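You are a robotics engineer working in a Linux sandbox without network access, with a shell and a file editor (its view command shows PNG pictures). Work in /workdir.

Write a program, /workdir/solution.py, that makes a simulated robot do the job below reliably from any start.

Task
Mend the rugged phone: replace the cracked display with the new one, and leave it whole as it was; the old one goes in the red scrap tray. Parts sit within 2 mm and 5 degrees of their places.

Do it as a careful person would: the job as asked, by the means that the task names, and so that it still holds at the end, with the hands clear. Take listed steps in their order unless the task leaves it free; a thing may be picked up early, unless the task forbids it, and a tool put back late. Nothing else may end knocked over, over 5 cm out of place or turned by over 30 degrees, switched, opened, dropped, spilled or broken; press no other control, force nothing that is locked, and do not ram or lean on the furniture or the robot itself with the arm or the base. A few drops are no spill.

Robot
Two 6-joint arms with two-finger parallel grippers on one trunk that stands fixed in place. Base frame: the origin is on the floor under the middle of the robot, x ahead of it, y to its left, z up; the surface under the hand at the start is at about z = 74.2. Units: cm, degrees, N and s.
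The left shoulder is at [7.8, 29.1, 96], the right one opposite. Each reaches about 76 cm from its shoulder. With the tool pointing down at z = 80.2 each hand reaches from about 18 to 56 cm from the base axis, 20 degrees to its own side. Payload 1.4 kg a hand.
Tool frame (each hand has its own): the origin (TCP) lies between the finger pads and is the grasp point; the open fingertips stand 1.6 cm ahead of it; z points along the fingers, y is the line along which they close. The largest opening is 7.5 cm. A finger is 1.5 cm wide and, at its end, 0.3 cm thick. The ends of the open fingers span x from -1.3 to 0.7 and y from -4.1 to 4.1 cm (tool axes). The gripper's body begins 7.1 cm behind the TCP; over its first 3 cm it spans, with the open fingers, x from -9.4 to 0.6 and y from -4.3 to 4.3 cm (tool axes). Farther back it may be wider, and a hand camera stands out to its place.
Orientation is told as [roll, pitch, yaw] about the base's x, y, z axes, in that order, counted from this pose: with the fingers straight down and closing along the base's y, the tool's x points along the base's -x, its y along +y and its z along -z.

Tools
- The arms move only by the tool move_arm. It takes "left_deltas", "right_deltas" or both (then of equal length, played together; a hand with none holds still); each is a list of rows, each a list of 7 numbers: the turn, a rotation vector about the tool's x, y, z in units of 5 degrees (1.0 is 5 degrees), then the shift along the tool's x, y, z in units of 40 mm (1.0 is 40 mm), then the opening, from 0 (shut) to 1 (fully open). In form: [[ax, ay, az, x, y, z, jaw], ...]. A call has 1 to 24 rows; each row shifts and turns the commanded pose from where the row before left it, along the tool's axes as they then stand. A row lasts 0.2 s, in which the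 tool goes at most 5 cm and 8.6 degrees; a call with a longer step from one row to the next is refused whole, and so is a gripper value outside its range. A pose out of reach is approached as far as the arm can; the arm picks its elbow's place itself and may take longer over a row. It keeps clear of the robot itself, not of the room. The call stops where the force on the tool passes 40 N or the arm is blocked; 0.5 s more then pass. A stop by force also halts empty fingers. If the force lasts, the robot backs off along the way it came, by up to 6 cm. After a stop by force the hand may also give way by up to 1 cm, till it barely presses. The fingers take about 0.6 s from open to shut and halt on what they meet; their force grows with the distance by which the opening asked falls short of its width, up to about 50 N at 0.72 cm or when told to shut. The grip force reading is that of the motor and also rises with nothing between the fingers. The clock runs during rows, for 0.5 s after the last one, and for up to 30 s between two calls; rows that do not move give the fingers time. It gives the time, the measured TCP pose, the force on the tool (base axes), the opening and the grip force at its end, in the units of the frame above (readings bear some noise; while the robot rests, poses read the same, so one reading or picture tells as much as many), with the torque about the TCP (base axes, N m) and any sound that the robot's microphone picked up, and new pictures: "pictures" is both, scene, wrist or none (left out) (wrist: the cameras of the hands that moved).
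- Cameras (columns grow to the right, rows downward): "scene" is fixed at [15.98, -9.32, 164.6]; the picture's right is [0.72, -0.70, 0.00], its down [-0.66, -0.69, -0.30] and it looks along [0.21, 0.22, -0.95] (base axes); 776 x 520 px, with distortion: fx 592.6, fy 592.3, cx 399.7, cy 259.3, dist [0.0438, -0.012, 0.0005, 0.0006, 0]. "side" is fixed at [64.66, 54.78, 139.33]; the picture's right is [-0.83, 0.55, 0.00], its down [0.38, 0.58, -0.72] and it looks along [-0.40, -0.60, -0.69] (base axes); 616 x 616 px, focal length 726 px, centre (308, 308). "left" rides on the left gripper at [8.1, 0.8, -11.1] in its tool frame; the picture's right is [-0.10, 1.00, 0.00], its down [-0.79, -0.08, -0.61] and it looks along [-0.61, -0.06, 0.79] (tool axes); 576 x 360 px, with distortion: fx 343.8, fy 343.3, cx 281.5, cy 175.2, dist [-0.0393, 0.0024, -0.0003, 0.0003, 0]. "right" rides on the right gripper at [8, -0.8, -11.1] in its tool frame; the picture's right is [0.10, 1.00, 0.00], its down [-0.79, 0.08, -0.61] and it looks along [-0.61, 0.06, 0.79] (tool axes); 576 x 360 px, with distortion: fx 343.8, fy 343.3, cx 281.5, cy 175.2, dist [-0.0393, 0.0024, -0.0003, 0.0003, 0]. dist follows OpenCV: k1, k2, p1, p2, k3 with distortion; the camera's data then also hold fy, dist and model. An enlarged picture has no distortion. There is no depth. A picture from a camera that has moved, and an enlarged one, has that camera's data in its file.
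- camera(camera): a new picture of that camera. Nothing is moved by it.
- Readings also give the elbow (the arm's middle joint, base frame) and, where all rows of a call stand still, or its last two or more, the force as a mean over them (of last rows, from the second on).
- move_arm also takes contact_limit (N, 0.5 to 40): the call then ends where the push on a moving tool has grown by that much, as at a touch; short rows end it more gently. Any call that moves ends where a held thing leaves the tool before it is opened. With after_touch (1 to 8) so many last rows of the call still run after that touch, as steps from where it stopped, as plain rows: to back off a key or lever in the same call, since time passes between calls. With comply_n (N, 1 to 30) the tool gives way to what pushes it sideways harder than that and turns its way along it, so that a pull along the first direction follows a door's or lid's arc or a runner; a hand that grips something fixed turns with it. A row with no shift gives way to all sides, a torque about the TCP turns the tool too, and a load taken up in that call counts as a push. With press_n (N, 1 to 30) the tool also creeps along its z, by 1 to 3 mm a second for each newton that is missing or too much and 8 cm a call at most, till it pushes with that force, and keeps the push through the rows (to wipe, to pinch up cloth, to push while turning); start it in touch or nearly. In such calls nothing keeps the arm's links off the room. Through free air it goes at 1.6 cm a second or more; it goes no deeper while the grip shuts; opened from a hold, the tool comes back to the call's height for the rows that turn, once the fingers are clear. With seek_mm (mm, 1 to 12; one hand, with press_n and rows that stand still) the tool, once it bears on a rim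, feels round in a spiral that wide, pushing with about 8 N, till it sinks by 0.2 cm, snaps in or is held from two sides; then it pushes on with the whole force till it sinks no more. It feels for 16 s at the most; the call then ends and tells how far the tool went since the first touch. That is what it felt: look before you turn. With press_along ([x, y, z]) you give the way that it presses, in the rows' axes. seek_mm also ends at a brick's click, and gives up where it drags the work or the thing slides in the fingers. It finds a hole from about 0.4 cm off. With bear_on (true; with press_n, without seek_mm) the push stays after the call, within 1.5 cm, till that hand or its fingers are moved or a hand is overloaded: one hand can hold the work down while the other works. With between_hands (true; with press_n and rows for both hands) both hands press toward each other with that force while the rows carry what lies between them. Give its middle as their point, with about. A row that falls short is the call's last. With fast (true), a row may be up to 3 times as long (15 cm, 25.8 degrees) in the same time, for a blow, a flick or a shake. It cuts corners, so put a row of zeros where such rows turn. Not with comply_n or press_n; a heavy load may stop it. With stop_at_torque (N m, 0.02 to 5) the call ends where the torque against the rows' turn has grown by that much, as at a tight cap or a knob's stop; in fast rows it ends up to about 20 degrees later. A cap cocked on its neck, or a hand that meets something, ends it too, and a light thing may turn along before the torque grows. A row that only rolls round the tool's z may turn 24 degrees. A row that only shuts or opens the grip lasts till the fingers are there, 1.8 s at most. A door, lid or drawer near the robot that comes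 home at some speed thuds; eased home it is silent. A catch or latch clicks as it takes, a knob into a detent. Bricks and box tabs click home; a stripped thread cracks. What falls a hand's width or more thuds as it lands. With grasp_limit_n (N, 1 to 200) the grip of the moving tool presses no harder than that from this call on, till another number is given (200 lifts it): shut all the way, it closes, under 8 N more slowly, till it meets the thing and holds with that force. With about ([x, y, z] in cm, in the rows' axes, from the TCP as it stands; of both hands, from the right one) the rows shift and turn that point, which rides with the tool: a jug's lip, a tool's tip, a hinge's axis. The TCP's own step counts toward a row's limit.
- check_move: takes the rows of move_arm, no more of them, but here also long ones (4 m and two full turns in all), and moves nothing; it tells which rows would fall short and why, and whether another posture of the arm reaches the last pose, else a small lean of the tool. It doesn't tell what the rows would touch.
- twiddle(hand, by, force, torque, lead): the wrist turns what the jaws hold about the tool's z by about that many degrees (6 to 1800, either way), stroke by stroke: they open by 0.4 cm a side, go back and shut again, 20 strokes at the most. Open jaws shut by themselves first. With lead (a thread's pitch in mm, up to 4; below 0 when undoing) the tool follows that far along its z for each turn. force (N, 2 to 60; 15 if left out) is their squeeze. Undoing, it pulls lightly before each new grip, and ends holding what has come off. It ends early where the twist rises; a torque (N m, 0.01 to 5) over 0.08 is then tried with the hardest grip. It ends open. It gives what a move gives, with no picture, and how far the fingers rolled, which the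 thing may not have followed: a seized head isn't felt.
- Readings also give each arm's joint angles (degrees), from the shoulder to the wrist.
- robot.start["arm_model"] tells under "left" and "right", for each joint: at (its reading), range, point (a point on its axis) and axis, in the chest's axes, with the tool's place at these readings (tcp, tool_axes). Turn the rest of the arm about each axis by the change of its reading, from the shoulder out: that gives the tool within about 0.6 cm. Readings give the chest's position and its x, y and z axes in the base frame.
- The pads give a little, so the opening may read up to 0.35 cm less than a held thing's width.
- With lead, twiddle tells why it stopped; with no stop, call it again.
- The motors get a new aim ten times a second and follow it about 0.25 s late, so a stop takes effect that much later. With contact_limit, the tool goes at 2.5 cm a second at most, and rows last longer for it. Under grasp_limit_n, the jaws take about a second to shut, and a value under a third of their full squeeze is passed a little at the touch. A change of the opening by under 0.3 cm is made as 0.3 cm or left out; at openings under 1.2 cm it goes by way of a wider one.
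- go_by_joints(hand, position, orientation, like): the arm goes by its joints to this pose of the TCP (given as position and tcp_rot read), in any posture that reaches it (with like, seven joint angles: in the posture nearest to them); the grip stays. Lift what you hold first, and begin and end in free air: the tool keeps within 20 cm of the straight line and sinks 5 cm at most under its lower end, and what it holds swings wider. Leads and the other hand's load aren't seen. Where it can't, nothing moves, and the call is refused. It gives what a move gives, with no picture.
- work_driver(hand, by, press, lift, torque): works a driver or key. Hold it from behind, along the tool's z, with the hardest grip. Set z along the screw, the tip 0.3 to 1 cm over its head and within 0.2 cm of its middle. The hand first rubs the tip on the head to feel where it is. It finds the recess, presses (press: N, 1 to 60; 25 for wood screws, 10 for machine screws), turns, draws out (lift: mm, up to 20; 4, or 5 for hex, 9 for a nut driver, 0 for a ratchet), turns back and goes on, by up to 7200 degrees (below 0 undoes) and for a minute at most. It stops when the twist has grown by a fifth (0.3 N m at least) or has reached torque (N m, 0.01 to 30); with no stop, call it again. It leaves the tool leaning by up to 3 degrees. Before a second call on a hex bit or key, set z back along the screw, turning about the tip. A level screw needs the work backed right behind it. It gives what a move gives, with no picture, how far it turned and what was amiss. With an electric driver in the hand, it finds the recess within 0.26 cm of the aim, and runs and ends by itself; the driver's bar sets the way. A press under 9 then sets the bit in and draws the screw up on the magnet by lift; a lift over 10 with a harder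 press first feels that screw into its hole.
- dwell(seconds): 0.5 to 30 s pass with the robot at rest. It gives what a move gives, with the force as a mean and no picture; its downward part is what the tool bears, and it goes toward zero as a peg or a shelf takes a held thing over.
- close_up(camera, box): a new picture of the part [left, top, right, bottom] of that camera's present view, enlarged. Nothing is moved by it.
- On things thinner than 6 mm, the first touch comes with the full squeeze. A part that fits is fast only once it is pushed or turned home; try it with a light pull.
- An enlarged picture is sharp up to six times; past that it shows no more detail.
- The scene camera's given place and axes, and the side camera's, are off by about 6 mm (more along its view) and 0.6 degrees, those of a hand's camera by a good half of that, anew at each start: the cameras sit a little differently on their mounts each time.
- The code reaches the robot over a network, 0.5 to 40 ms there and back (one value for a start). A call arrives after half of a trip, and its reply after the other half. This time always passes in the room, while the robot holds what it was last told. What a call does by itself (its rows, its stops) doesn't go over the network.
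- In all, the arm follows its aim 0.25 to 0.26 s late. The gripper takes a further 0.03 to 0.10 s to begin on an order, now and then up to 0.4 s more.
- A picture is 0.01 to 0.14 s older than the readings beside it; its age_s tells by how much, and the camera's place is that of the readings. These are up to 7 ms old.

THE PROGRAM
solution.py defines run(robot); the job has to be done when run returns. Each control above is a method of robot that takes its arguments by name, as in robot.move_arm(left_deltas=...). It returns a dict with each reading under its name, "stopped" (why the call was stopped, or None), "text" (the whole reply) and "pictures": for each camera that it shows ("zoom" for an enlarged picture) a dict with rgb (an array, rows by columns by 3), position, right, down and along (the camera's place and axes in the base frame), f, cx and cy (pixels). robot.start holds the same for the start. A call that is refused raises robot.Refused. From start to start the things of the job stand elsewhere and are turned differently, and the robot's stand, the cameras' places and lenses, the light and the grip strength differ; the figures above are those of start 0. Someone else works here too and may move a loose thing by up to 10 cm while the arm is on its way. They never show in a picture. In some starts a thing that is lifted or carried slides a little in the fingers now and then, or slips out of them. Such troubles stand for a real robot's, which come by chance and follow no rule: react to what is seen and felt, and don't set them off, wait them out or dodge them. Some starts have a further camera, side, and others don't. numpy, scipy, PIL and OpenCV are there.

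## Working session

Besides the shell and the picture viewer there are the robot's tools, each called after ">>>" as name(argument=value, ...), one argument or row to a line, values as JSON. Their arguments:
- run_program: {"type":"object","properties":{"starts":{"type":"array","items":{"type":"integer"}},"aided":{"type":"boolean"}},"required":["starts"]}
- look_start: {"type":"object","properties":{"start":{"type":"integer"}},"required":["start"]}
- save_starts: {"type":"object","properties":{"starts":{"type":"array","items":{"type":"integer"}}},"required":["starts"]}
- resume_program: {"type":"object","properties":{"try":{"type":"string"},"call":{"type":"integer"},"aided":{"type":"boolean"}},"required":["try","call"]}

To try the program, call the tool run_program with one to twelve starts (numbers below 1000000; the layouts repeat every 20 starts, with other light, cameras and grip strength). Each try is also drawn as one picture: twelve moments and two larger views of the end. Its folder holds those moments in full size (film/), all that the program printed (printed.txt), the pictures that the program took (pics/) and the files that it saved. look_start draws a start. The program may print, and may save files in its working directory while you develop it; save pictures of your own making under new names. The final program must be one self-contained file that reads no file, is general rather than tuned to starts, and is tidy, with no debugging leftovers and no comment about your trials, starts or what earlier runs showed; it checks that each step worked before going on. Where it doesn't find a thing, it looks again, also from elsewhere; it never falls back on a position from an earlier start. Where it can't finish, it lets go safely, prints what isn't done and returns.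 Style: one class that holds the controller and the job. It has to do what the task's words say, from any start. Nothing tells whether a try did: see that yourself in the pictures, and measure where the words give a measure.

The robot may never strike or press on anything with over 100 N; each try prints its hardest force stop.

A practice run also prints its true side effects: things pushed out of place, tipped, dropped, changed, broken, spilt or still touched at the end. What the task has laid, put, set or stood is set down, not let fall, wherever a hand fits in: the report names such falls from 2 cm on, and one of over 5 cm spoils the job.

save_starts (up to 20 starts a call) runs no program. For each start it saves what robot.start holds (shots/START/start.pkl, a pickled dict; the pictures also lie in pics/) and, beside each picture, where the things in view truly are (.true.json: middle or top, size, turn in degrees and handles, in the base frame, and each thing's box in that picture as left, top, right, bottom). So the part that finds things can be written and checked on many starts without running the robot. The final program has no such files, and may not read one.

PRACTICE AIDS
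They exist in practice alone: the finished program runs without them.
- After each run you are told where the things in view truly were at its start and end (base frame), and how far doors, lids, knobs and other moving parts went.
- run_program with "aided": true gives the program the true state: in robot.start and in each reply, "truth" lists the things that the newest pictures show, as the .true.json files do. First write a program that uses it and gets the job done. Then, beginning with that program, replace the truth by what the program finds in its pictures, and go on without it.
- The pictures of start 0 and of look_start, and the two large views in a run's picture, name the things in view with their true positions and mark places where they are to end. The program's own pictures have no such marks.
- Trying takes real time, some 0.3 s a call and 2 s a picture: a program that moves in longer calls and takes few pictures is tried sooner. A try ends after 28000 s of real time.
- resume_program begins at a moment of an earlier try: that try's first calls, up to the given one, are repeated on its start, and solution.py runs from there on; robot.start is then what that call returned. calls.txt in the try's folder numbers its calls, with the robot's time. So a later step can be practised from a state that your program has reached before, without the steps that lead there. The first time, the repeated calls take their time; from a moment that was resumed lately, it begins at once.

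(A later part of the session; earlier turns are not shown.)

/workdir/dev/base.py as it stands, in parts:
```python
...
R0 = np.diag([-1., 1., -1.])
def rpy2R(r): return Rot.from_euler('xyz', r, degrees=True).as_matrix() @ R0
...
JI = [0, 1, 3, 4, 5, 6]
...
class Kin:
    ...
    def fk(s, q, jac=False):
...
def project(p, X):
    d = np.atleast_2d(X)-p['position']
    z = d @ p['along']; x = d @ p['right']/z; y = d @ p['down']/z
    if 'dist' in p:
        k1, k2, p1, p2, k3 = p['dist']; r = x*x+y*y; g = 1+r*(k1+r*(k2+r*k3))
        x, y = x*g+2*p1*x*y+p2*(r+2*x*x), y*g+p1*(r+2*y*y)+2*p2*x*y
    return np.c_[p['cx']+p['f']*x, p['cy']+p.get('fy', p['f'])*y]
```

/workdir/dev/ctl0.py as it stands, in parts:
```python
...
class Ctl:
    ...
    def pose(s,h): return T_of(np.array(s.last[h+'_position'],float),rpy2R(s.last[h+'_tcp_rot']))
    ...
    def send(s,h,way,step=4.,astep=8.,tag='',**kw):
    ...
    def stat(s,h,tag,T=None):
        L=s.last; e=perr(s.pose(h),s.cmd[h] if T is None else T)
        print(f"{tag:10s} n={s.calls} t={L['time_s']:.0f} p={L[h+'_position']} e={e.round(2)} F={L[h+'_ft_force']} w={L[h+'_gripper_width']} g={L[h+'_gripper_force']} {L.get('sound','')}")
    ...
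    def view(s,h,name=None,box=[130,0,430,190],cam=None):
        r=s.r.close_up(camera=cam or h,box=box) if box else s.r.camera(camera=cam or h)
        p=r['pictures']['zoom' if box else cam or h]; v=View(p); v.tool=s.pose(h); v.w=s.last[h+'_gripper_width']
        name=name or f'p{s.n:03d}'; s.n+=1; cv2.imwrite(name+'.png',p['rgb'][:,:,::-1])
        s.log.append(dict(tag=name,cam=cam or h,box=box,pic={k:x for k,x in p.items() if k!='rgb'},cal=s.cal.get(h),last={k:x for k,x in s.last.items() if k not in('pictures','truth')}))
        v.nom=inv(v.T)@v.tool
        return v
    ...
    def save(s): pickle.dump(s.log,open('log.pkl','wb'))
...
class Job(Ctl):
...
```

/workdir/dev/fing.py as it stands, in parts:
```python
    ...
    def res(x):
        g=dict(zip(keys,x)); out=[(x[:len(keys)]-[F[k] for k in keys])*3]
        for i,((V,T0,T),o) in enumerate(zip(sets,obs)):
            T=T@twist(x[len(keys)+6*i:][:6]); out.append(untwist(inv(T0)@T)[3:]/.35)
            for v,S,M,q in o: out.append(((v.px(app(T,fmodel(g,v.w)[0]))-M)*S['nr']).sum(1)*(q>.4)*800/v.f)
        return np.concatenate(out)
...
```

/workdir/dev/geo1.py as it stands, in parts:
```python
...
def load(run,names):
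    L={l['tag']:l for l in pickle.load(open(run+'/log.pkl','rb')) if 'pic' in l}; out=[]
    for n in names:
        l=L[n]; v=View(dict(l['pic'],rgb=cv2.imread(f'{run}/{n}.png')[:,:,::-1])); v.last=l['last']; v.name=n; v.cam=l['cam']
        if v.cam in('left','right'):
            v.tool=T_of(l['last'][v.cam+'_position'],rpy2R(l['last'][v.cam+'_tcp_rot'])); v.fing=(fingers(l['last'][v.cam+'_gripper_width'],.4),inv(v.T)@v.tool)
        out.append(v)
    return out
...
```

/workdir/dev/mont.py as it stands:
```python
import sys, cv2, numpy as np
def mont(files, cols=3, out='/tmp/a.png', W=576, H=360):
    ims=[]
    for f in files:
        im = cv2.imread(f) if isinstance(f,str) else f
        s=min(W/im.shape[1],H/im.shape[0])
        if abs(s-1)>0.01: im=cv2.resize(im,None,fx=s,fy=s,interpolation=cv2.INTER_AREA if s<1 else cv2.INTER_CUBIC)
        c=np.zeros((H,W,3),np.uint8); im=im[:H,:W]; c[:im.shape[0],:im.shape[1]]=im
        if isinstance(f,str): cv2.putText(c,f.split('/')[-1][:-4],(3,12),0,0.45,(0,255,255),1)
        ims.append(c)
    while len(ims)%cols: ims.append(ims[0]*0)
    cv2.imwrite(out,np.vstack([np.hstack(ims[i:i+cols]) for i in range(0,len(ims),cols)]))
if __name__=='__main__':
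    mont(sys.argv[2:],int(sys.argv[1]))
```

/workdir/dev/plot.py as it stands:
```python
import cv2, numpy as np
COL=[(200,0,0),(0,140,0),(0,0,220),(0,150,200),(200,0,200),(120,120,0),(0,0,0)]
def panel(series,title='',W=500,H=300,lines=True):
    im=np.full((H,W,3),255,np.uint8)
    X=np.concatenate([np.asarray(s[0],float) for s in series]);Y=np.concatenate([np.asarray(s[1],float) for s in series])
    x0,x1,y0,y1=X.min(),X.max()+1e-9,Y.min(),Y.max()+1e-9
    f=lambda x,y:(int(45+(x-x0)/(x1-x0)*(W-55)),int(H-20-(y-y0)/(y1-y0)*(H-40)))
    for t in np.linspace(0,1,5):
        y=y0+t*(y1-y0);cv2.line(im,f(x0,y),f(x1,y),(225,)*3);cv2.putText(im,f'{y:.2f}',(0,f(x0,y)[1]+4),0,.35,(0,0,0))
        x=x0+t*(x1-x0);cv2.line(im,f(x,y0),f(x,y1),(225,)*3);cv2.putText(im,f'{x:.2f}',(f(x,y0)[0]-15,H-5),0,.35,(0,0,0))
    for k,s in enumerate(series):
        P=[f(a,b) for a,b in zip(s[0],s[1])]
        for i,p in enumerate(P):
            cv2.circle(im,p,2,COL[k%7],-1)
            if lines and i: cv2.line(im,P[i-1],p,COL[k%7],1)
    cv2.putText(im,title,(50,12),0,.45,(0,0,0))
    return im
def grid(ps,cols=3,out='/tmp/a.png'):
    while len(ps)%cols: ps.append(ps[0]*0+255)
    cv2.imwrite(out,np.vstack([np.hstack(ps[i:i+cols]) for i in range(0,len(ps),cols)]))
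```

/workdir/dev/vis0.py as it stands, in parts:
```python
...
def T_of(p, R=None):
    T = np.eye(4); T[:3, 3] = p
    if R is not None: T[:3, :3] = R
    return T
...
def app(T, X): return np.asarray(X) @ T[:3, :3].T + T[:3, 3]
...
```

View /tmp/a.png

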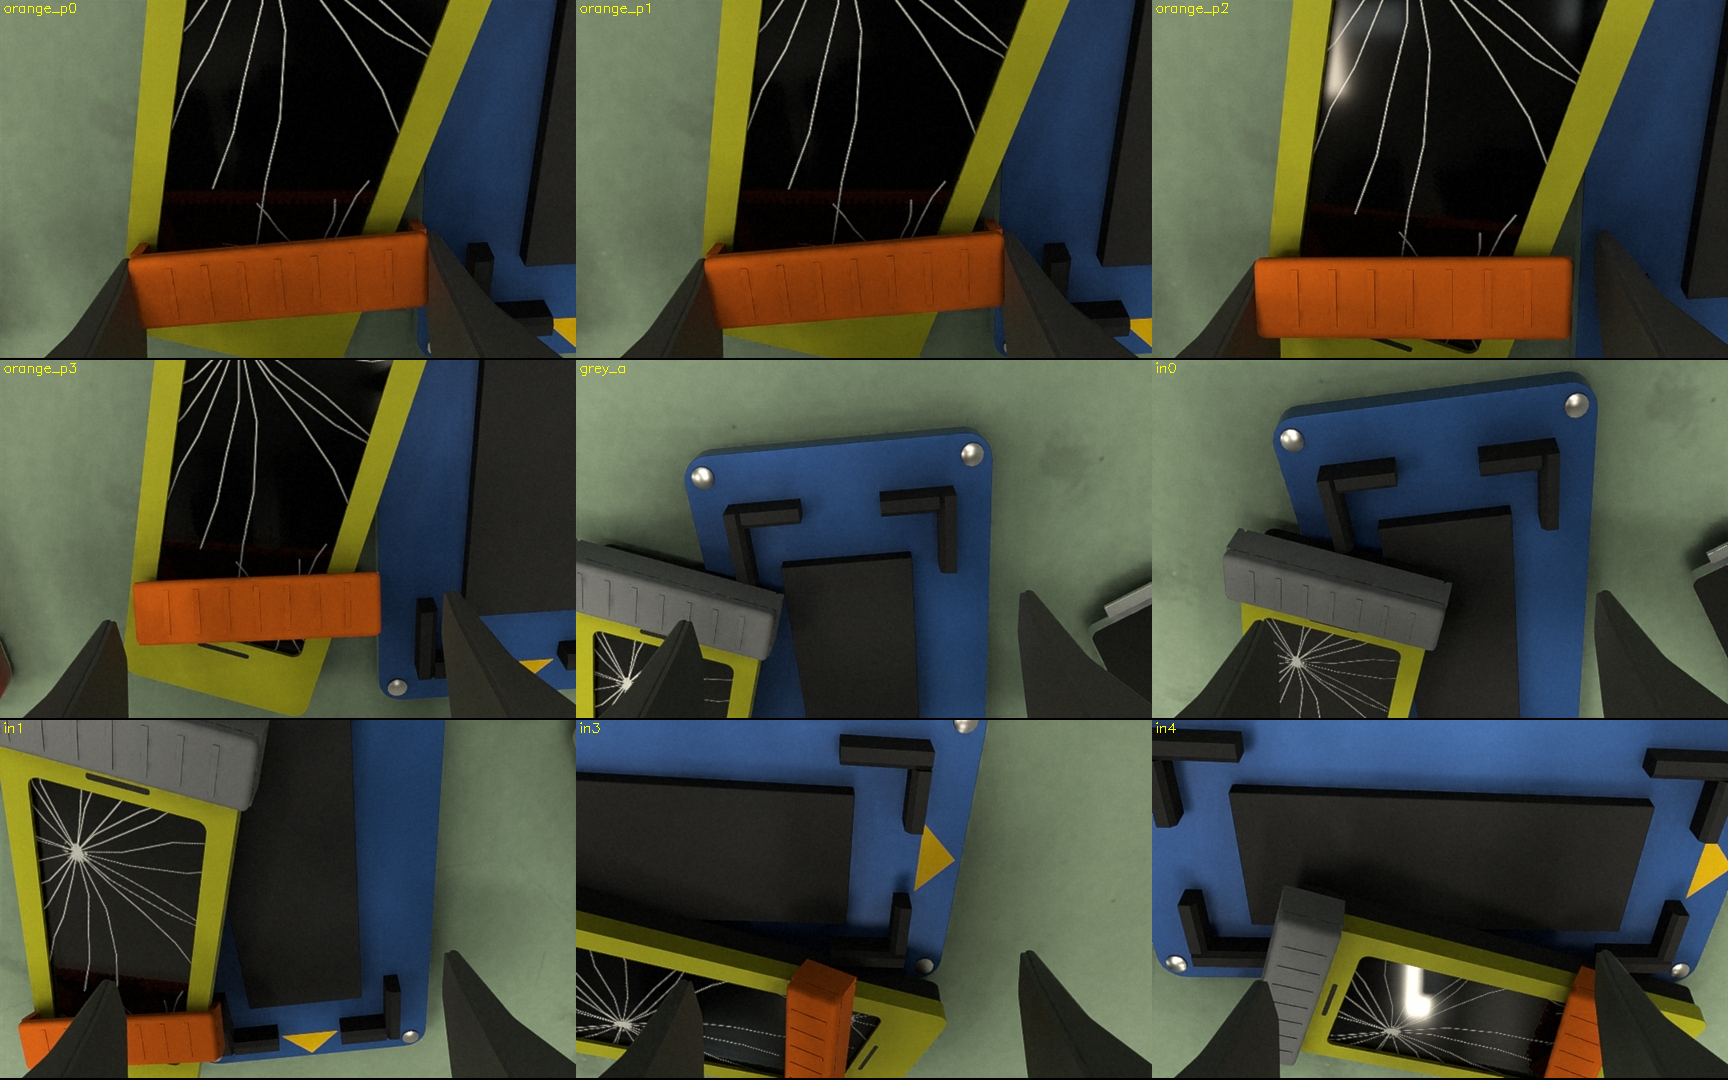

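```bash
cd /workdir; python3 -c "
import pickle,numpy as np
s=pickle.load(open('shots/15/start.pkl','rb'))
for h in ('left','right'):
    m=s['arm_model'][h]
    for k,v in m.items(): print(h,k,v)
print(s['text'][:1500])
"; rm -f /tmp/a.png; python3 -c "
import sys; sys.path.insert(0,'dev')
from mont import mont
mont([f'shots/{i}/pics/000_side.png' for i in (0,1,2,3,5,7)],3,W=616,H=616)"
```

```text
left at [-33.96, 5.14, 0.0, 91.71, 82.97, 90.04, -33.37]
left range [[-148.0, 173.0], [-88.0, 118.0], [0.0, 0.0], [2.0, 175.0], [-88.0, 88.0], [2.0, 178.0], [-118.0, 118.0]]
left point [[6.0, 30.0, -4.09], [7.66, 31.12, 0.0], [7.66, 31.12, 0.0], [9.62, 32.44, 26.29], [30.39, 46.43, 29.33], [33.68, 48.65, 21.94], [30.42, 46.45, 18.4]]
left axis [[0.0, 0.0, -1.0], [-0.5587, 0.8294, 0.0], [0.0, 0.0, 0.0], [-0.5587, 0.8294, 0.0], [-0.5587, 0.8294, 0.0], [0.8294, 0.5587, 0.0031], [-0.0021, -0.0023, 1.0]]
left slides [False, False, False, False, False, False, False]
left tcp [26.04, 46.43, 5.29]
left tool_axes [[-0.9999, -0.0104, -0.0021], [-0.0104, 0.9999, 0.0023], [0.0021, 0.0023, -1.0]]
right at [29.31, 12.46, 0.0, 95.69, 71.73, 90.48, 28.38]
right range [[-148.0, 173.0], [-88.0, 118.0], [0.0, 0.0], [2.0, 175.0], [-88.0, 88.0], [2.0, 178.0], [-118.0, 118.0]]
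right point [[6.0, -30.0, -4.09], [7.74, -29.02, 0.0], [7.74, -29.02, 0.0], [12.71, -26.23, 25.78], [34.64, -13.92, 23.85], [38.1, -11.98, 16.45], [34.67, -13.93, 12.92]]
right axis [[0.0, 0.0, 1.0], [-0.4896, 0.872, 0.0], [0.0, 0.0, 0.0], [-0.4896, 0.872, 0.0], [-0.4896, 0.872, 0.0], [-0.872, -0.4896, -0.002], [0.0058, -0.0063, -1.0]]
right slides [False, False, False, False, False, False, False]
right tcp [30.35, -14.09, -0.21]
right tool_axes [[-0.9999, -0.0162, -0.0057], [-0.0162, 0.9998, -0.0064], [0.0058, -0.0063, -1.0]]
time_s: 0.0
left_position: [26.03, 46.43, 101.3]
left_tcp_rot: [0.1, -0.1, 0.6]
left_ft_force: [-0.2, 0.4, -0.2]
left_ft_torque: [-0.03, 0.0, 0.02]
left_gripper_width: 7.49
left_gripper_force: 0.1
left_joint angles: [-34.0, 5.1, 0.0, 91.7, 83.0, 90.0, -33.4]
left_elbow: [9.61, 32.38, 122.28]
right_position: [30.35, -14.08, 95.8]
right_tcp_rot: [-0.4, -0.3, 0.9]
right_ft_force: [0.3, -0.2, -0.5]
right_ft_torque: [-0.02, 0.0, 0.02]
right_gripper_width: 7.49
right_gripper_force: 0.0
right_joint angles: [29.3, 12.5, 0.0, 95.7, 71.7, 90.5, 28.4]
right_elbow: [12.7, -26.2, 121.78]
chest position: [0.01, -0.0, 95.99]
chest axes: [[1.0, 0.0, 0.0], [0.0, 1.0, 0.0], [0.0, 0.0, 1.0]]
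```

View /tmp/a.png

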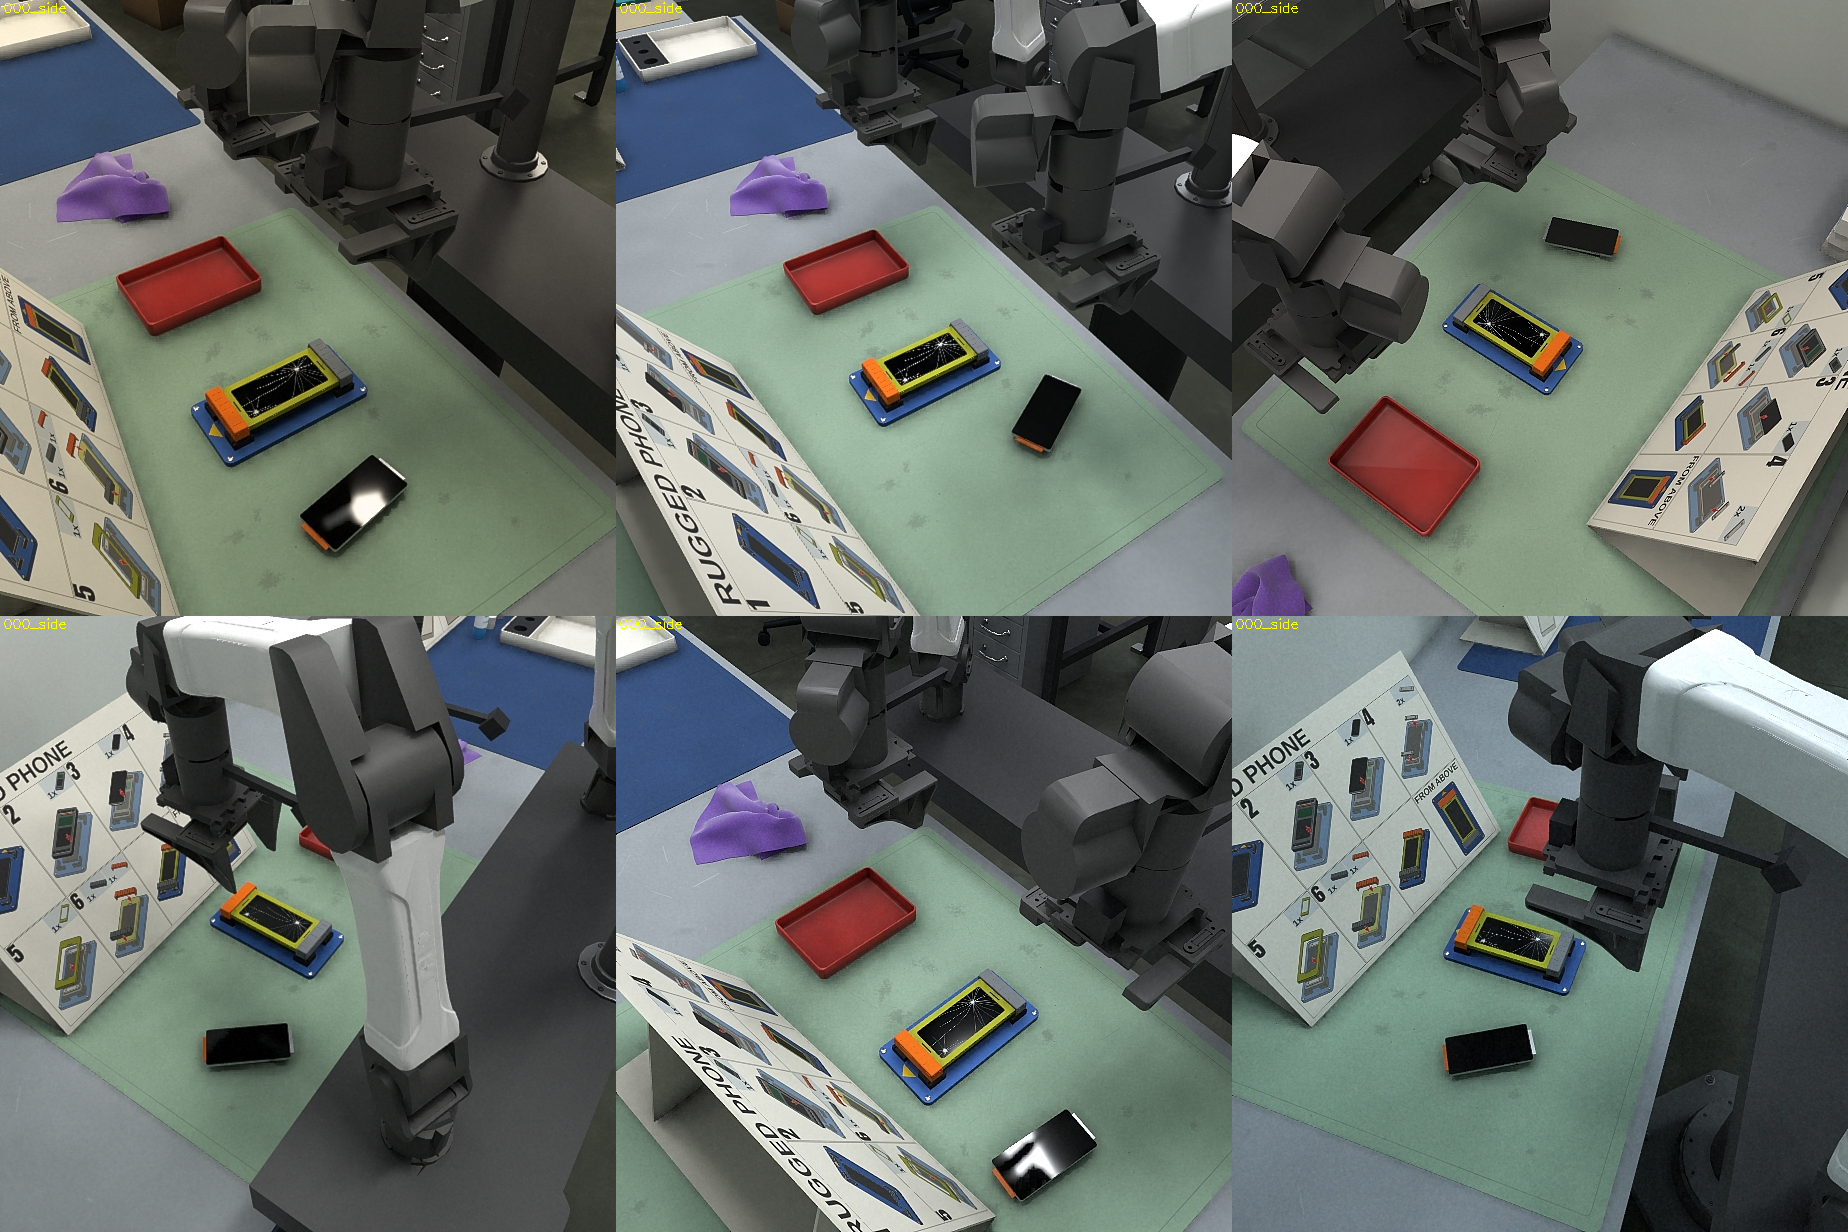

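```bash
cd /workdir; cat > dev/e12.py <<'EOF'
def run(robot):
    s=Job(robot)
    cam=robot.start['pictures']['side']; c=np.array(cam['position']); print(c,cam['along'])
    s.send('right',[T_of([28,-38,97],rpy2R([0,0,0]))])
    h='left'; P=np.array([36,12,88.]); d=P-c; d/=np.linalg.norm(d); print(d)
    k=0
    for w in (1.,0.):
        for rpy in ((0,0,0),(0,0,-90),(0,0,-45),(0,-60,-30),(-55,0,0),(0,-70,-60),(0,0,45)):
            s.send(h,[T_of(P,rpy2R(rpy)),w,w,w]); s.stat(h,'x')
            uv=project(cam,(s.pose(h)@[-3,0,-10,1])[:3])[0]
            s.view(h,f'g{k}',box=[int(uv[0]-150),int(uv[1]-150),int(uv[0]+150),int(uv[1]+150)],cam='side'); k+=1
            s.cmd[h]=s.cmd[h]
    s.save()
EOF
(cat dev/base.py dev/vis0.py dev/ctl0.py dev/e12.py) > solution.py
```

```text
(no output)
```

>>> run_program(
  starts=[15],
)

```text
start 15: the program ran to its end; ended at 47 s after 29 calls; force stops 0; side effects: none; picture: runs/012_start15/film.png
truly, at the start (base frame, cm): rugged phone body middle [38.0, 4.5, 76.3], turned -90.0 degrees; new display middle [38.8, 16.9, 75.5], turned -63.0 degrees; phone bezel middle [38.0, 4.5, 77.0], turned -90.0 degrees; orange bumper middle [44.6, 4.5, 77.1], turned -90.0 degrees; grey bumper middle [31.4, 4.5, 77.1], turned -90.0 degrees; cracked display middle [38.0, 4.5, 76.8], turned -90.0 degrees; scrap top [38.0, -18.0, 74.6], turned -90.0 degrees; red scrap tray middle [38.0, -18.0, 75.4], turned -90.0 degrees; purple cloth middle [36.8, -43.2, 75.5], its own corners [[40.0, -36.5, 74.2], [33.7, -41.9, 74.1], [31.2, -53.6, 74.1], [47.6, -42.1, 74.1]], 25% lying open; screen rest middle [38.8, 16.9, 74.7], turned -66.0 degrees; leaflet middle [69.7, 0.6, 87.5], turned -88.0 degrees
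truly, at the end (base frame, cm): rugged phone body middle [38.0, 4.5, 76.3], turned -90.0 degrees; new display middle [38.8, 16.9, 75.5], turned -63.0 degrees; phone bezel middle [38.0, 4.5, 77.0], turned -90.0 degrees; orange bumper middle [44.6, 4.5, 77.1], turned -90.0 degrees; grey bumper middle [31.4, 4.5, 77.1], turned -90.0 degrees; cracked display middle [38.0, 4.5, 76.8], turned -90.0 degrees; scrap top [38.0, -18.0, 74.6], turned -90.0 degrees; screen rest middle [38.8, 16.9, 74.7], turned -66.0 degrees; purple cloth middle [36.8, -43.2, 75.5], its own corners [[40.0, -36.5, 74.2], [33.7, -41.9, 74.1], [31.2, -53.6, 74.1], [47.6, -42.1, 74.1]], 25% lying open; red scrap tray middle [38.0, -18.0, 75.4], turned -90.0 degrees; leaflet middle [69.7, 0.6, 87.5], turned -88.0 degrees
[ 61.67  56.39 157.07] [-0.2758 -0.6095 -0.7432]
[-0.29840596 -0.51602027 -0.80291778]
x          n=2 t=5 p=[35.52, 12.15, 88.21] e=[-0.48  0.15  0.21 -0.2   0.2  -0.6 ] F=[-4.1, 1.8, -1.2] w=7.49 g=0.0 
x          n=3 t=9 p=[36.15, 12.3, 87.45] e=[ 0.15  0.3  -0.55  0.49  1.11  1.2 ] F=[3.8, -2.3, -0.5] w=7.49 g=0.1 
x          n=4 t=11 p=[35.61, 11.95, 88.14] e=[-0.39 -0.05  0.14 -0.57 -0.42 -1.3 ] F=[-4.4, 1.9, -0.3] w=7.49 g=0.0 
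x          n=5 t=14 p=[36.01, 11.83, 87.69] e=[ 0.01 -0.17 -0.31  0.73  0.73 -0.77] F=[2.7, -1.4, -0.5] w=7.49 g=0.1 
x          n=6 t=17 p=[35.64, 11.99, 87.88] e=[-0.36 -0.01 -0.12  1.2  -0.7   0.01] F=[-3.7, -1.4, 0.6] w=7.49 g=0.1 
x          n=7 t=20 p=[36.15, 12.11, 88.0] e=[ 0.15  0.11 -0.   -0.5   1.19  0.13] F=[2.2, -0.3, 0.0] w=7.49 g=0.1 
x          n=8 t=24 p=[35.69, 12.17, 88.04] e=[-0.31  0.17  0.04  0.56 -1.   -1.1 ] F=[-3.7, 0.9, -0.5] w=7.49 g=0.1 
x          n=9 t=28 p=[35.97, 12.38, 88.16] e=[-0.03  0.38  0.16  0.21 -0.8   0.8 ] F=[-3.1, 2.6, -1.0] w=0.0 g=37.4 
x          n=10 t=31 p=[36.15, 12.32, 87.48] e=[ 0.15  0.32 -0.52  1.39  0.81  1.01] F=[4.2, -1.8, 0.2] w=0.0 g=37.4 
x          n=11 t=33 p=[35.73, 11.97, 88.21] e=[-0.27 -0.03  0.21  0.13 -0.85 -1.1 ] F=[-3.9, 2.2, -0.6] w=0.0 g=38.0 
x          n=12 t=36 p=[35.93, 11.88, 87.57] e=[-0.07 -0.12 -0.43  0.84  1.13 -0.74] F=[1.9, -1.6, -1.0] w=0.0 g=37.2 
x          n=13 t=39 p=[35.65, 12.02, 87.74] e=[-0.35  0.02 -0.26  1.1  -0.6   0.11] F=[-3.4, -0.7, -0.1] w=0.0 g=37.9 
x          n=14 t=42 p=[36.24, 12.14, 88.05] e=[ 0.24  0.14  0.05 -0.55  0.9   0.09] F=[2.2, 1.2, -0.1] w=0.0 g=37.3 
x          n=15 t=47 p=[35.74, 12.15, 87.91] e=[-0.26  0.15 -0.09  0.63 -0.64 -1.3 ] F=[-3.9, 0.8, -0.4] w=0.0 g=37.7
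```

```bash
cd /workdir; cat > dev/hand.py <<'EOF'
import sys; sys.path.insert(0,'/workdir/dev')
from base import *; from vis0 import app, inv
import itertools
from scipy.spatial import ConvexHull
def box(x,y,z): return np.array(list(itertools.product(x,y,z)),float)
def cyl(c,ax,r,l0,l1,n=10):
    ax=np.array(ax,float); u=np.cross(ax,[.3,.5,.81]); u/=np.linalg.norm(u); v=np.cross(ax,u); a=np.arange(n)*2*np.pi/n
    return np.concatenate([np.array(c)+ax*l+r*(np.cos(a)[:,None]*u+np.sin(a)[:,None]*v) for l in(l0,l1)])
def hand(w,side=1):
    P=[]
    for s in(1,-1):
        P.append(np.array([[x,s*(w/2+y),z] for z,x0,th in((1.6,-.5,.27),(0,-1.9,.55),(-5.2,-6,2.4)) for x in(x0,.65) for y in(0,th)]))
        P.append(box((-6.,.65),(s*w/2,s*(w/2+2.4)),(-5.2,-7.1)))
        P.append(box((-9.4,.65),(s*(w/2-.5),s*(w/2+3.5)),(-6.2,-7.3)))
    P.append(box((-9.4,.65),(-4.3,4.3),(-7.1,-10.1)))
    P.append(cyl([-4.38,0,0],[0,0,1],3,-10,-18))
    P.append(cyl([8.1,.8*side,-11.1],[-.61,-.06*side,.79],1.5,-2.6,-.4,6))
    return P
def links(K,q):
    """hulls of wrist motor and forearm in base frame"""
    T=np.eye(4); A=[];P=[]
    Rs=Rot.from_rotvec(K.ax*(np.asarray(q)-K.q0)[:,None],degrees=True).as_matrix()
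    for i in range(6):
        A.append(T[:3,:3]@K.ax[i]);P.append(T[:3,:3]@K.pt[i]+T[:3,3]); T=T@T_of(K.pt[i]-Rs[i]@K.pt[i],Rs[i])
    f=P[3]-P[2]; L=np.linalg.norm(f)
    return [cyl(P[4],A[4],3.2,*((-6,5.5) if (A[4]@(P[4]-P[5]))>0 else (-5.5,6))),cyl(P[3],A[3],3.3,-4,4),cyl(P[2],f/L,3.8,0,L),np.r_[cyl(P[4],A[4],2,-2,2),cyl(P[3],A[3],3,-3,3)]]
if __name__=='__main__':
    from mont import mont
    run='/workdir/runs/012_start15'; L=[l for l in pickle.load(open(run+'/log.pkl','rb')) if 'pic' in l]
    st=pickle.load(open('/workdir/shots/15/start.pkl','rb')); K=Kin(st,'left'); ims=[]
    for l in L:
        im=cv2.imread(f"{run}/{l['tag']}.png"); im=(255*(im/255.)**.6).astype(np.uint8); T=T_of(l['last']['left_position'],rpy2R(l['last']['left_tcp_rot']))
        for H in [app(T,x) for x in hand(l['last']['left_gripper_width'])]+links(K,np.array(l['last']['left_joint angles'])[JI]):
            uv=project(l['pic'],H); cv2.polylines(im,[cv2.convexHull(uv.astype(np.float32)).astype(np.int32)],True,(0,255,255),1)
        ims.append(im)
    mont([ims[i] for i in(0,1,3,4,7,8,10,11)],4,W=480,H=480)
EOF
rm -f /tmp/a.png; python3 dev/hand.py
```

```text
(no output)
```

View /tmp/a.png

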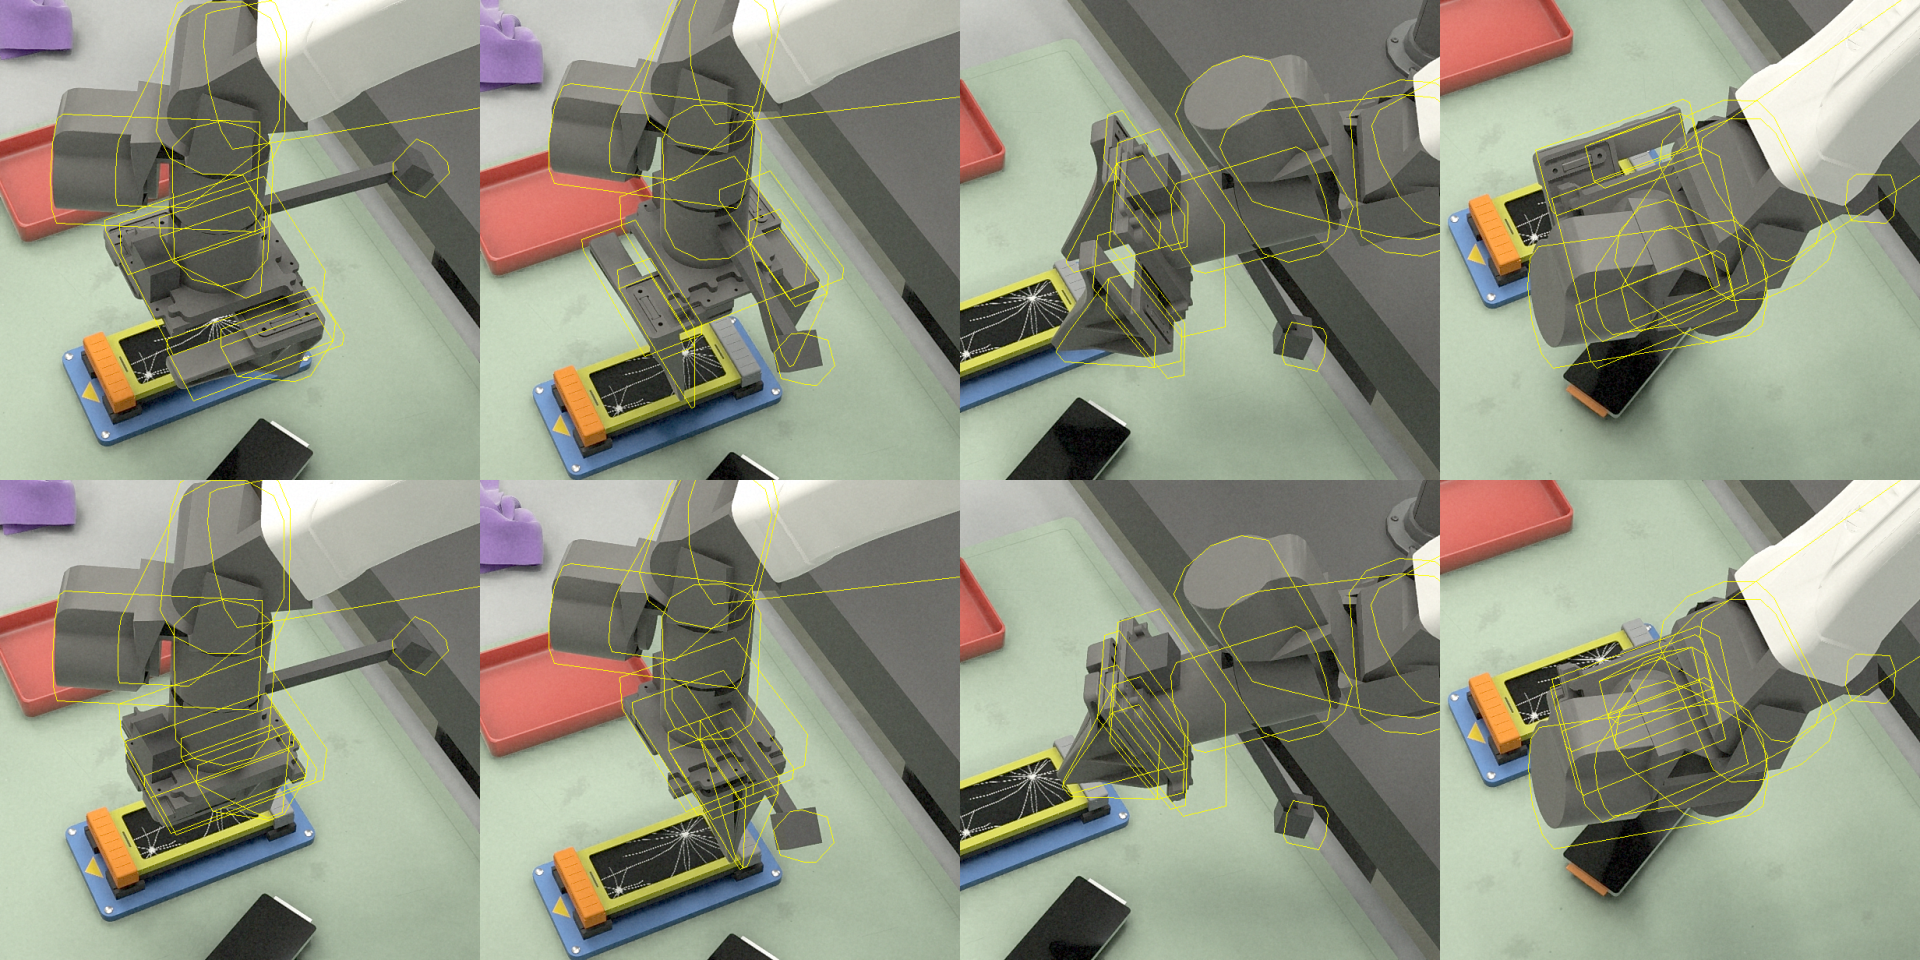

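```bash
cd /workdir; cat > dev/search.py <<'EOF'
from hand import *
from scipy.spatial import cKDTree
np.set_printoptions(precision=1,suppress=True,linewidth=160)
st=pickle.load(open('/workdir/shots/15/start.pkl','rb')); KK={h:Kin(st,h) for h in('left','right')}
def cloud(hulls,step=.7):
    out=[]
    for H in hulls:
        h=ConvexHull(H)
        for t in h.simplices:
            a,b,c=H[t]; n=int(max(np.linalg.norm(b-a),np.linalg.norm(c-a),np.linalg.norm(c-b))/step)+1
            i,j=np.mgrid[:n+1,:n+1]; m=i+j<=n
            out.append(a+i[m][:,None]/n*(b-a)+j[m][:,None]/n*(c-a))
    X=np.concatenate(out); _,k=np.unique((X/step*1.3).round(),axis=0,return_index=True); return X[k]
def ik(h,T):
    K=KK[h]; w=(T@[-4.38,0,-18,1])[:3]; az=np.degrees(np.arctan2(w[1]-K.pt[0][1],w[0]-6))*K.ax[0][2]
    best=None
    for j5 in(0,80,-80):
        q=K.ik(T,[az,30,90,50,90,j5]); q[5]=(q[5]+180)%360-180
        if np.abs(K.fk(q)-T).max()<.01:
            m=min((q-K.rng[:,0]).min(),(K.rng[:,1]-q).min())
            if best is None or m>best[1]: best=(q,m)
            if m>0: break
    return best
def orient(az,tilt,spin):
    return Rot.from_euler('z',az,degrees=True).as_matrix()@Rot.from_euler('y',-tilt,degrees=True).as_matrix()@Rot.from_euler('z',spin,degrees=True).as_matrix()@R0
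def tipT(p,R): return T_of(np.array(p)-R@[0,0,1.6],R)
HC=cloud(hand(0,-1)); far=np.linalg.norm(HC-[0,0,1.6],axis=1)>3.5
def envclear(X):
    def bx(c,h): return np.linalg.norm(np.maximum(np.abs(X-c)-h,0),axis=1).min()
    return min(X[:,2].min(),bx([0,0,1.5],[7.3,3,1.6])+.5,bx([6.67,0,2],[.9,3.3,1.7]),bx([-6.67,0,2],[.9,3.3,1.7]),bx([0,-22.5,1.2],[8,5.5,1.2]),((13-X[:,0])*.8+X[:,2]*.59).min())
LAY=[(38,9.5),(43,-.5),(48,4.5),(38,14.5),(43,4.5),(43,9.5),(48,14.5),(43,19.5),(38,4.5)]
def worker(x,rpy,w,z=2.7):
    T=tipT([x,0,z],rpy2R(rpy)); X=app(T,cloud(hand(w))); return T,cKDTree(np.r_[X,X+[0,0,1.5]])
if __name__=='__main__':
  for name,x,pitch,w,tips in(('orange',6.67,0,7.5,(0,2,4)),('orange',6.67,-20,7.5,(0,2,4)),('grey',-6.67,0,7.5,(-4,-2,0,2)),('grey',-6.67,-25,7.5,(-4,-2,0,2)),('bezel',4,-10,7,(-4,-2,0)),('bezel',-3,-25,7,(0,2,4)),('bezel',0,-10,7,(-4,4))):
    Tw,tree=worker(x,(0,pitch,0),w); res=[]
    for tx in tips:
      for az in range(0,151,15):
        for tilt in(35,45,55,65,72):
          for spin in range(-180,180,15):
            T=tipT([tx,-1,2.95],orient(az,tilt,spin)); X=app(T,HC); e=envclear(X[far])
            if e<1.3: continue
            d=tree.query(X[::2],distance_upper_bound=6)[0].min()
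            if d>1: res.append((min(d,6),e,tx,az,tilt,spin))
    res.sort(reverse=True); print(name,pitch,len(res))
    for tx in tips:
        n=0
        for r in res:
            if r[2]!=tx: continue
            ms=[]
            for L in LAY[:3]+LAY[6:]:
                b=ik('right',T_of([*L,74.2],np.eye(3))@tipT([r[2],-1,2.95],orient(*r[3:]))); ms.append(b[1] if b else -99)
                if ms[-1]<3: break
            if min(ms)>=3:
                print('   ',np.array(r),np.array(ms)); n+=1
                if n>=3: break
EOF
cd dev; time python3 search.py
```

```text
orange 0 258
    [ 5.2  1.6  0.  75.  65.  60. ] [28.9 32.2 34.8 41.9 46.7 25.1]
    [ 5.   1.5  0.  75.  55.  75. ] [25.9 11.8 14.3 22.6 28.5 21.6]
    [ 4.6  1.3  0.  60.  55.  75. ] [39.1 28.  29.1 35.4 40.5 35.7]
    [ 3.6  1.6  2.  75.  55.  75. ] [24.4 10.4 13.1 21.4 27.3 20. ]
    [ 3.4  1.5  2.  60.  55.  75. ] [37.6 26.7 28.  34.3 39.3 34.3]
    [  3.3   1.4   2.   30.   55.  -45. ] [52.  44.  56.2 63.4 59.1 42.4]
    [ 2.5  1.5  4.  60.  45.  90. ] [20.1  7.7  9.3 16.5 22.4 16.3]
    [ 2.3  1.5  4.  60.  55.  75. ] [36.2 25.5 27.  33.3 38.2 32.9]
    [  1.7   1.8   4.   30.   45.  -90. ] [16.4 28.2 26.5 19.5 13.5 20.4]
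orange -20 51
    [  2.5   1.3   0.   45.   55.  -90. ] [27.8 38.8 36.8 30.4 25.3 31.5]
    [  2.5   1.8   0.   30.   45.  -90. ] [13.  25.8 24.4 17.1 10.7 17.1]
    [ 2.4  1.6  0.  75.  65.  60. ] [28.9 32.2 34.8 41.9 46.7 25.1]
    [ 1.3  1.6  2.  90.  72.  60. ] [31.9 15.4 21.6 33.2 39.1 29. ]
    [  1.2   1.3   2.   45.   55.  -90. ] [29.1 39.7 37.7 31.3 26.4 32.8]
    [  1.2   1.8   2.   15.   45.  -75. ] [13.9 27.2 26.2 18.9 11.9 18.1]
grey 0 3
    [  1.1   1.5   2.   75.   72.  -90. ] [27.4 32.8 36.5 45.  41.  26.1]
grey -25 185
    [  1.4   1.5  -2.   75.   72.  -90. ] [19.3 30.3 38.1 42.5 37.5 17.1]
    [   1.1    1.3   -2.    90.    55.  -105. ] [45.1 36.9 38.6 44.2 47.4 41.5]
    [  1.1   1.5  -2.   75.   72.  -75. ] [20.9 31.5 38.5 43.7 38.9 18.7]
    [  2.6   1.5   0.   75.   72.  -90. ] [23.3 33.5 37.3 44.3 40.3 21.7]
    [   2.3    1.3    0.    90.    55.  -105. ] [44.2 36.6 38.2 43.5 48.2 40.8]
    [  2.2   1.6   0.   75.   65.  -90. ] [37.7 37.9 41.1 49.4 44.3 36.9]
    [  3.8   1.5   2.   75.   72.  -90. ] [27.4 32.8 36.5 45.  41.  26.1]
    [  3.3   1.5   2.   75.   72.  -75. ] [28.8 33.3 36.9 46.4 46.3 27.5]
    [  2.8   1.6   2.   75.   65.  -75. ] [43.3 37.8 40.9 49.4 53.2 42.6]
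bezel -10 60
    [   1.7    1.5   -4.    75.    35.  -135. ] [10.8 27.4 24.2 14.1  6.4 16.5]
    [   1.4    1.4   -4.    90.    45.  -150. ] [11.  30.6 25.8 13.5  5.1 18. ]
    [ 1.4  1.3 -4.  90.  45.  60. ] [25.8  7.7 10.5 21.1 29.  20.3]
    [  2.8   1.5  -2.   60.   65.  -90. ] [21.5 25.6 36.5 38.1 33.9 16.9]
    [  2.7   1.5  -2.   60.   72.  -75. ] [ 9.5 12.3 24.3 31.9 30.   4.1]
    [   2.     1.6   -2.    60.    45.  -120. ] [10.4 24.9 21.9 13.3  6.8 15.3]
    [  1.8   1.8   0.   30.   45.  -90. ] [13.  25.8 24.4 17.1 10.7 17.1]
    [  1.7   1.3   0.   45.   55.  -90. ] [27.8 38.8 36.8 30.4 25.3 31.5]
    [ 1.5  1.6  0.  75.  65.  60. ] [28.9 32.2 34.8 41.9 46.7 25.1]
bezel -25 19
    [  1.8   1.5   2.   75.   72.  -90. ] [27.4 32.8 36.5 45.  41.  26.1]
    [  1.4   1.5   2.   75.   72.  -75. ] [28.8 33.3 36.9 46.4 46.3 27.5]
    [  1.1   1.6   2.   75.   65.  -90. ] [41.7 37.3 40.4 49.  45.2 41.2]
bezel -10 0
real	0m22.721s
user	0m22.846s
sys	0m0.048s
```

```bash
cd /workdir/dev; cat > kfit.py <<'EOF'
from search import *
np.set_printoptions(precision=2,suppress=True,linewidth=160)
K=KK['left']; A=[];B=[]
for run in('011_start15','012_start15'):
  for l in pickle.load(open(f'../runs/{run}/log.pkl','rb')):
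    if 'cmd' in l and l['h']=='left' and not l['rep']['stopped']:
        qc=K.ik(l['cmd'],l['q']); F,J=K.fk(l['q'],True)
        f=np.array(l['rep']['left_ft_force']); t=np.array(l['rep']['left_ft_torque'])
        tau=J[:3].T@f*(180/np.pi)/100+J[3:].T@t
        A.append(np.radians(l['q']-qc));B.append(tau)
A=np.array(A);B=np.array(B)
for j in range(6):
    m=np.abs(A[:,j])<.2
    p=np.polyfit(A[m,j],B[m,j],1); print(j,p,np.std(B[m,j]-np.polyval(p,A[m,j])),np.degrees(np.percentile(A[:,j],[0,5,95,100])))
EOF
python3 kfit.py
```

```text
0 [29.    0.02] 0.2810959347453303 [-0.74 -0.64  0.42  0.81]
1 [13.2  -0.11] 0.9534881353637776 [-7.41 -1.68  2.12  3.34]
2 [15.5  -0.08] 1.1152070922483224 [-3.51 -1.66  1.65  7.9 ]
3 [-3.69  0.04] 0.8278045150744645 [-6.7  -1.84  2.22  3.89]
4 [1.3 0. ] 0.12293615391693899 [-2.25 -0.78  1.5   2.68]
5 [-0.52 -0.01] 0.09517076877420441 [-1.67 -0.7   0.86  1.97]
```

```bash
cd /workdir/dev; sed -i "s/for l in pickle.load(open(f'..\/runs\/{run}\/log.pkl','rb')):/for l in pickle.load(open(f'..\/runs\/{run}\/log.pkl','rb'))[:110]:/" kfit.py; python3 kfit.py; cat >> kfit.py <<'EOF'
from plot import *
grid([panel([(np.degrees(A[:,j]),B[:,j])],f'j{j}',lines=False) for j in range(6)])
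EOF
rm -f /tmp/a.png; python3 kfit.py >/dev/null
```

```text
0 [35.88  0.01] 0.28252105482648915 [-0.74 -0.66  0.41  0.62]
1 [16.73 -0.16] 1.0476396741380558 [-7.41 -1.69  1.76  2.71]
2 [13.33 -0.21] 1.1628513927707878 [-1.6  -1.41  1.7   7.9 ]
3 [-5.3   0.02] 0.8302697567153967 [-6.7  -2.13  1.25  1.35]
4 [0.46 0.01] 0.12173187003106876 [-0.91 -0.73  0.94  2.41]
5 [ 1.17 -0.01] 0.09402339333211832 [-1.67 -0.7   0.56  0.67]
```

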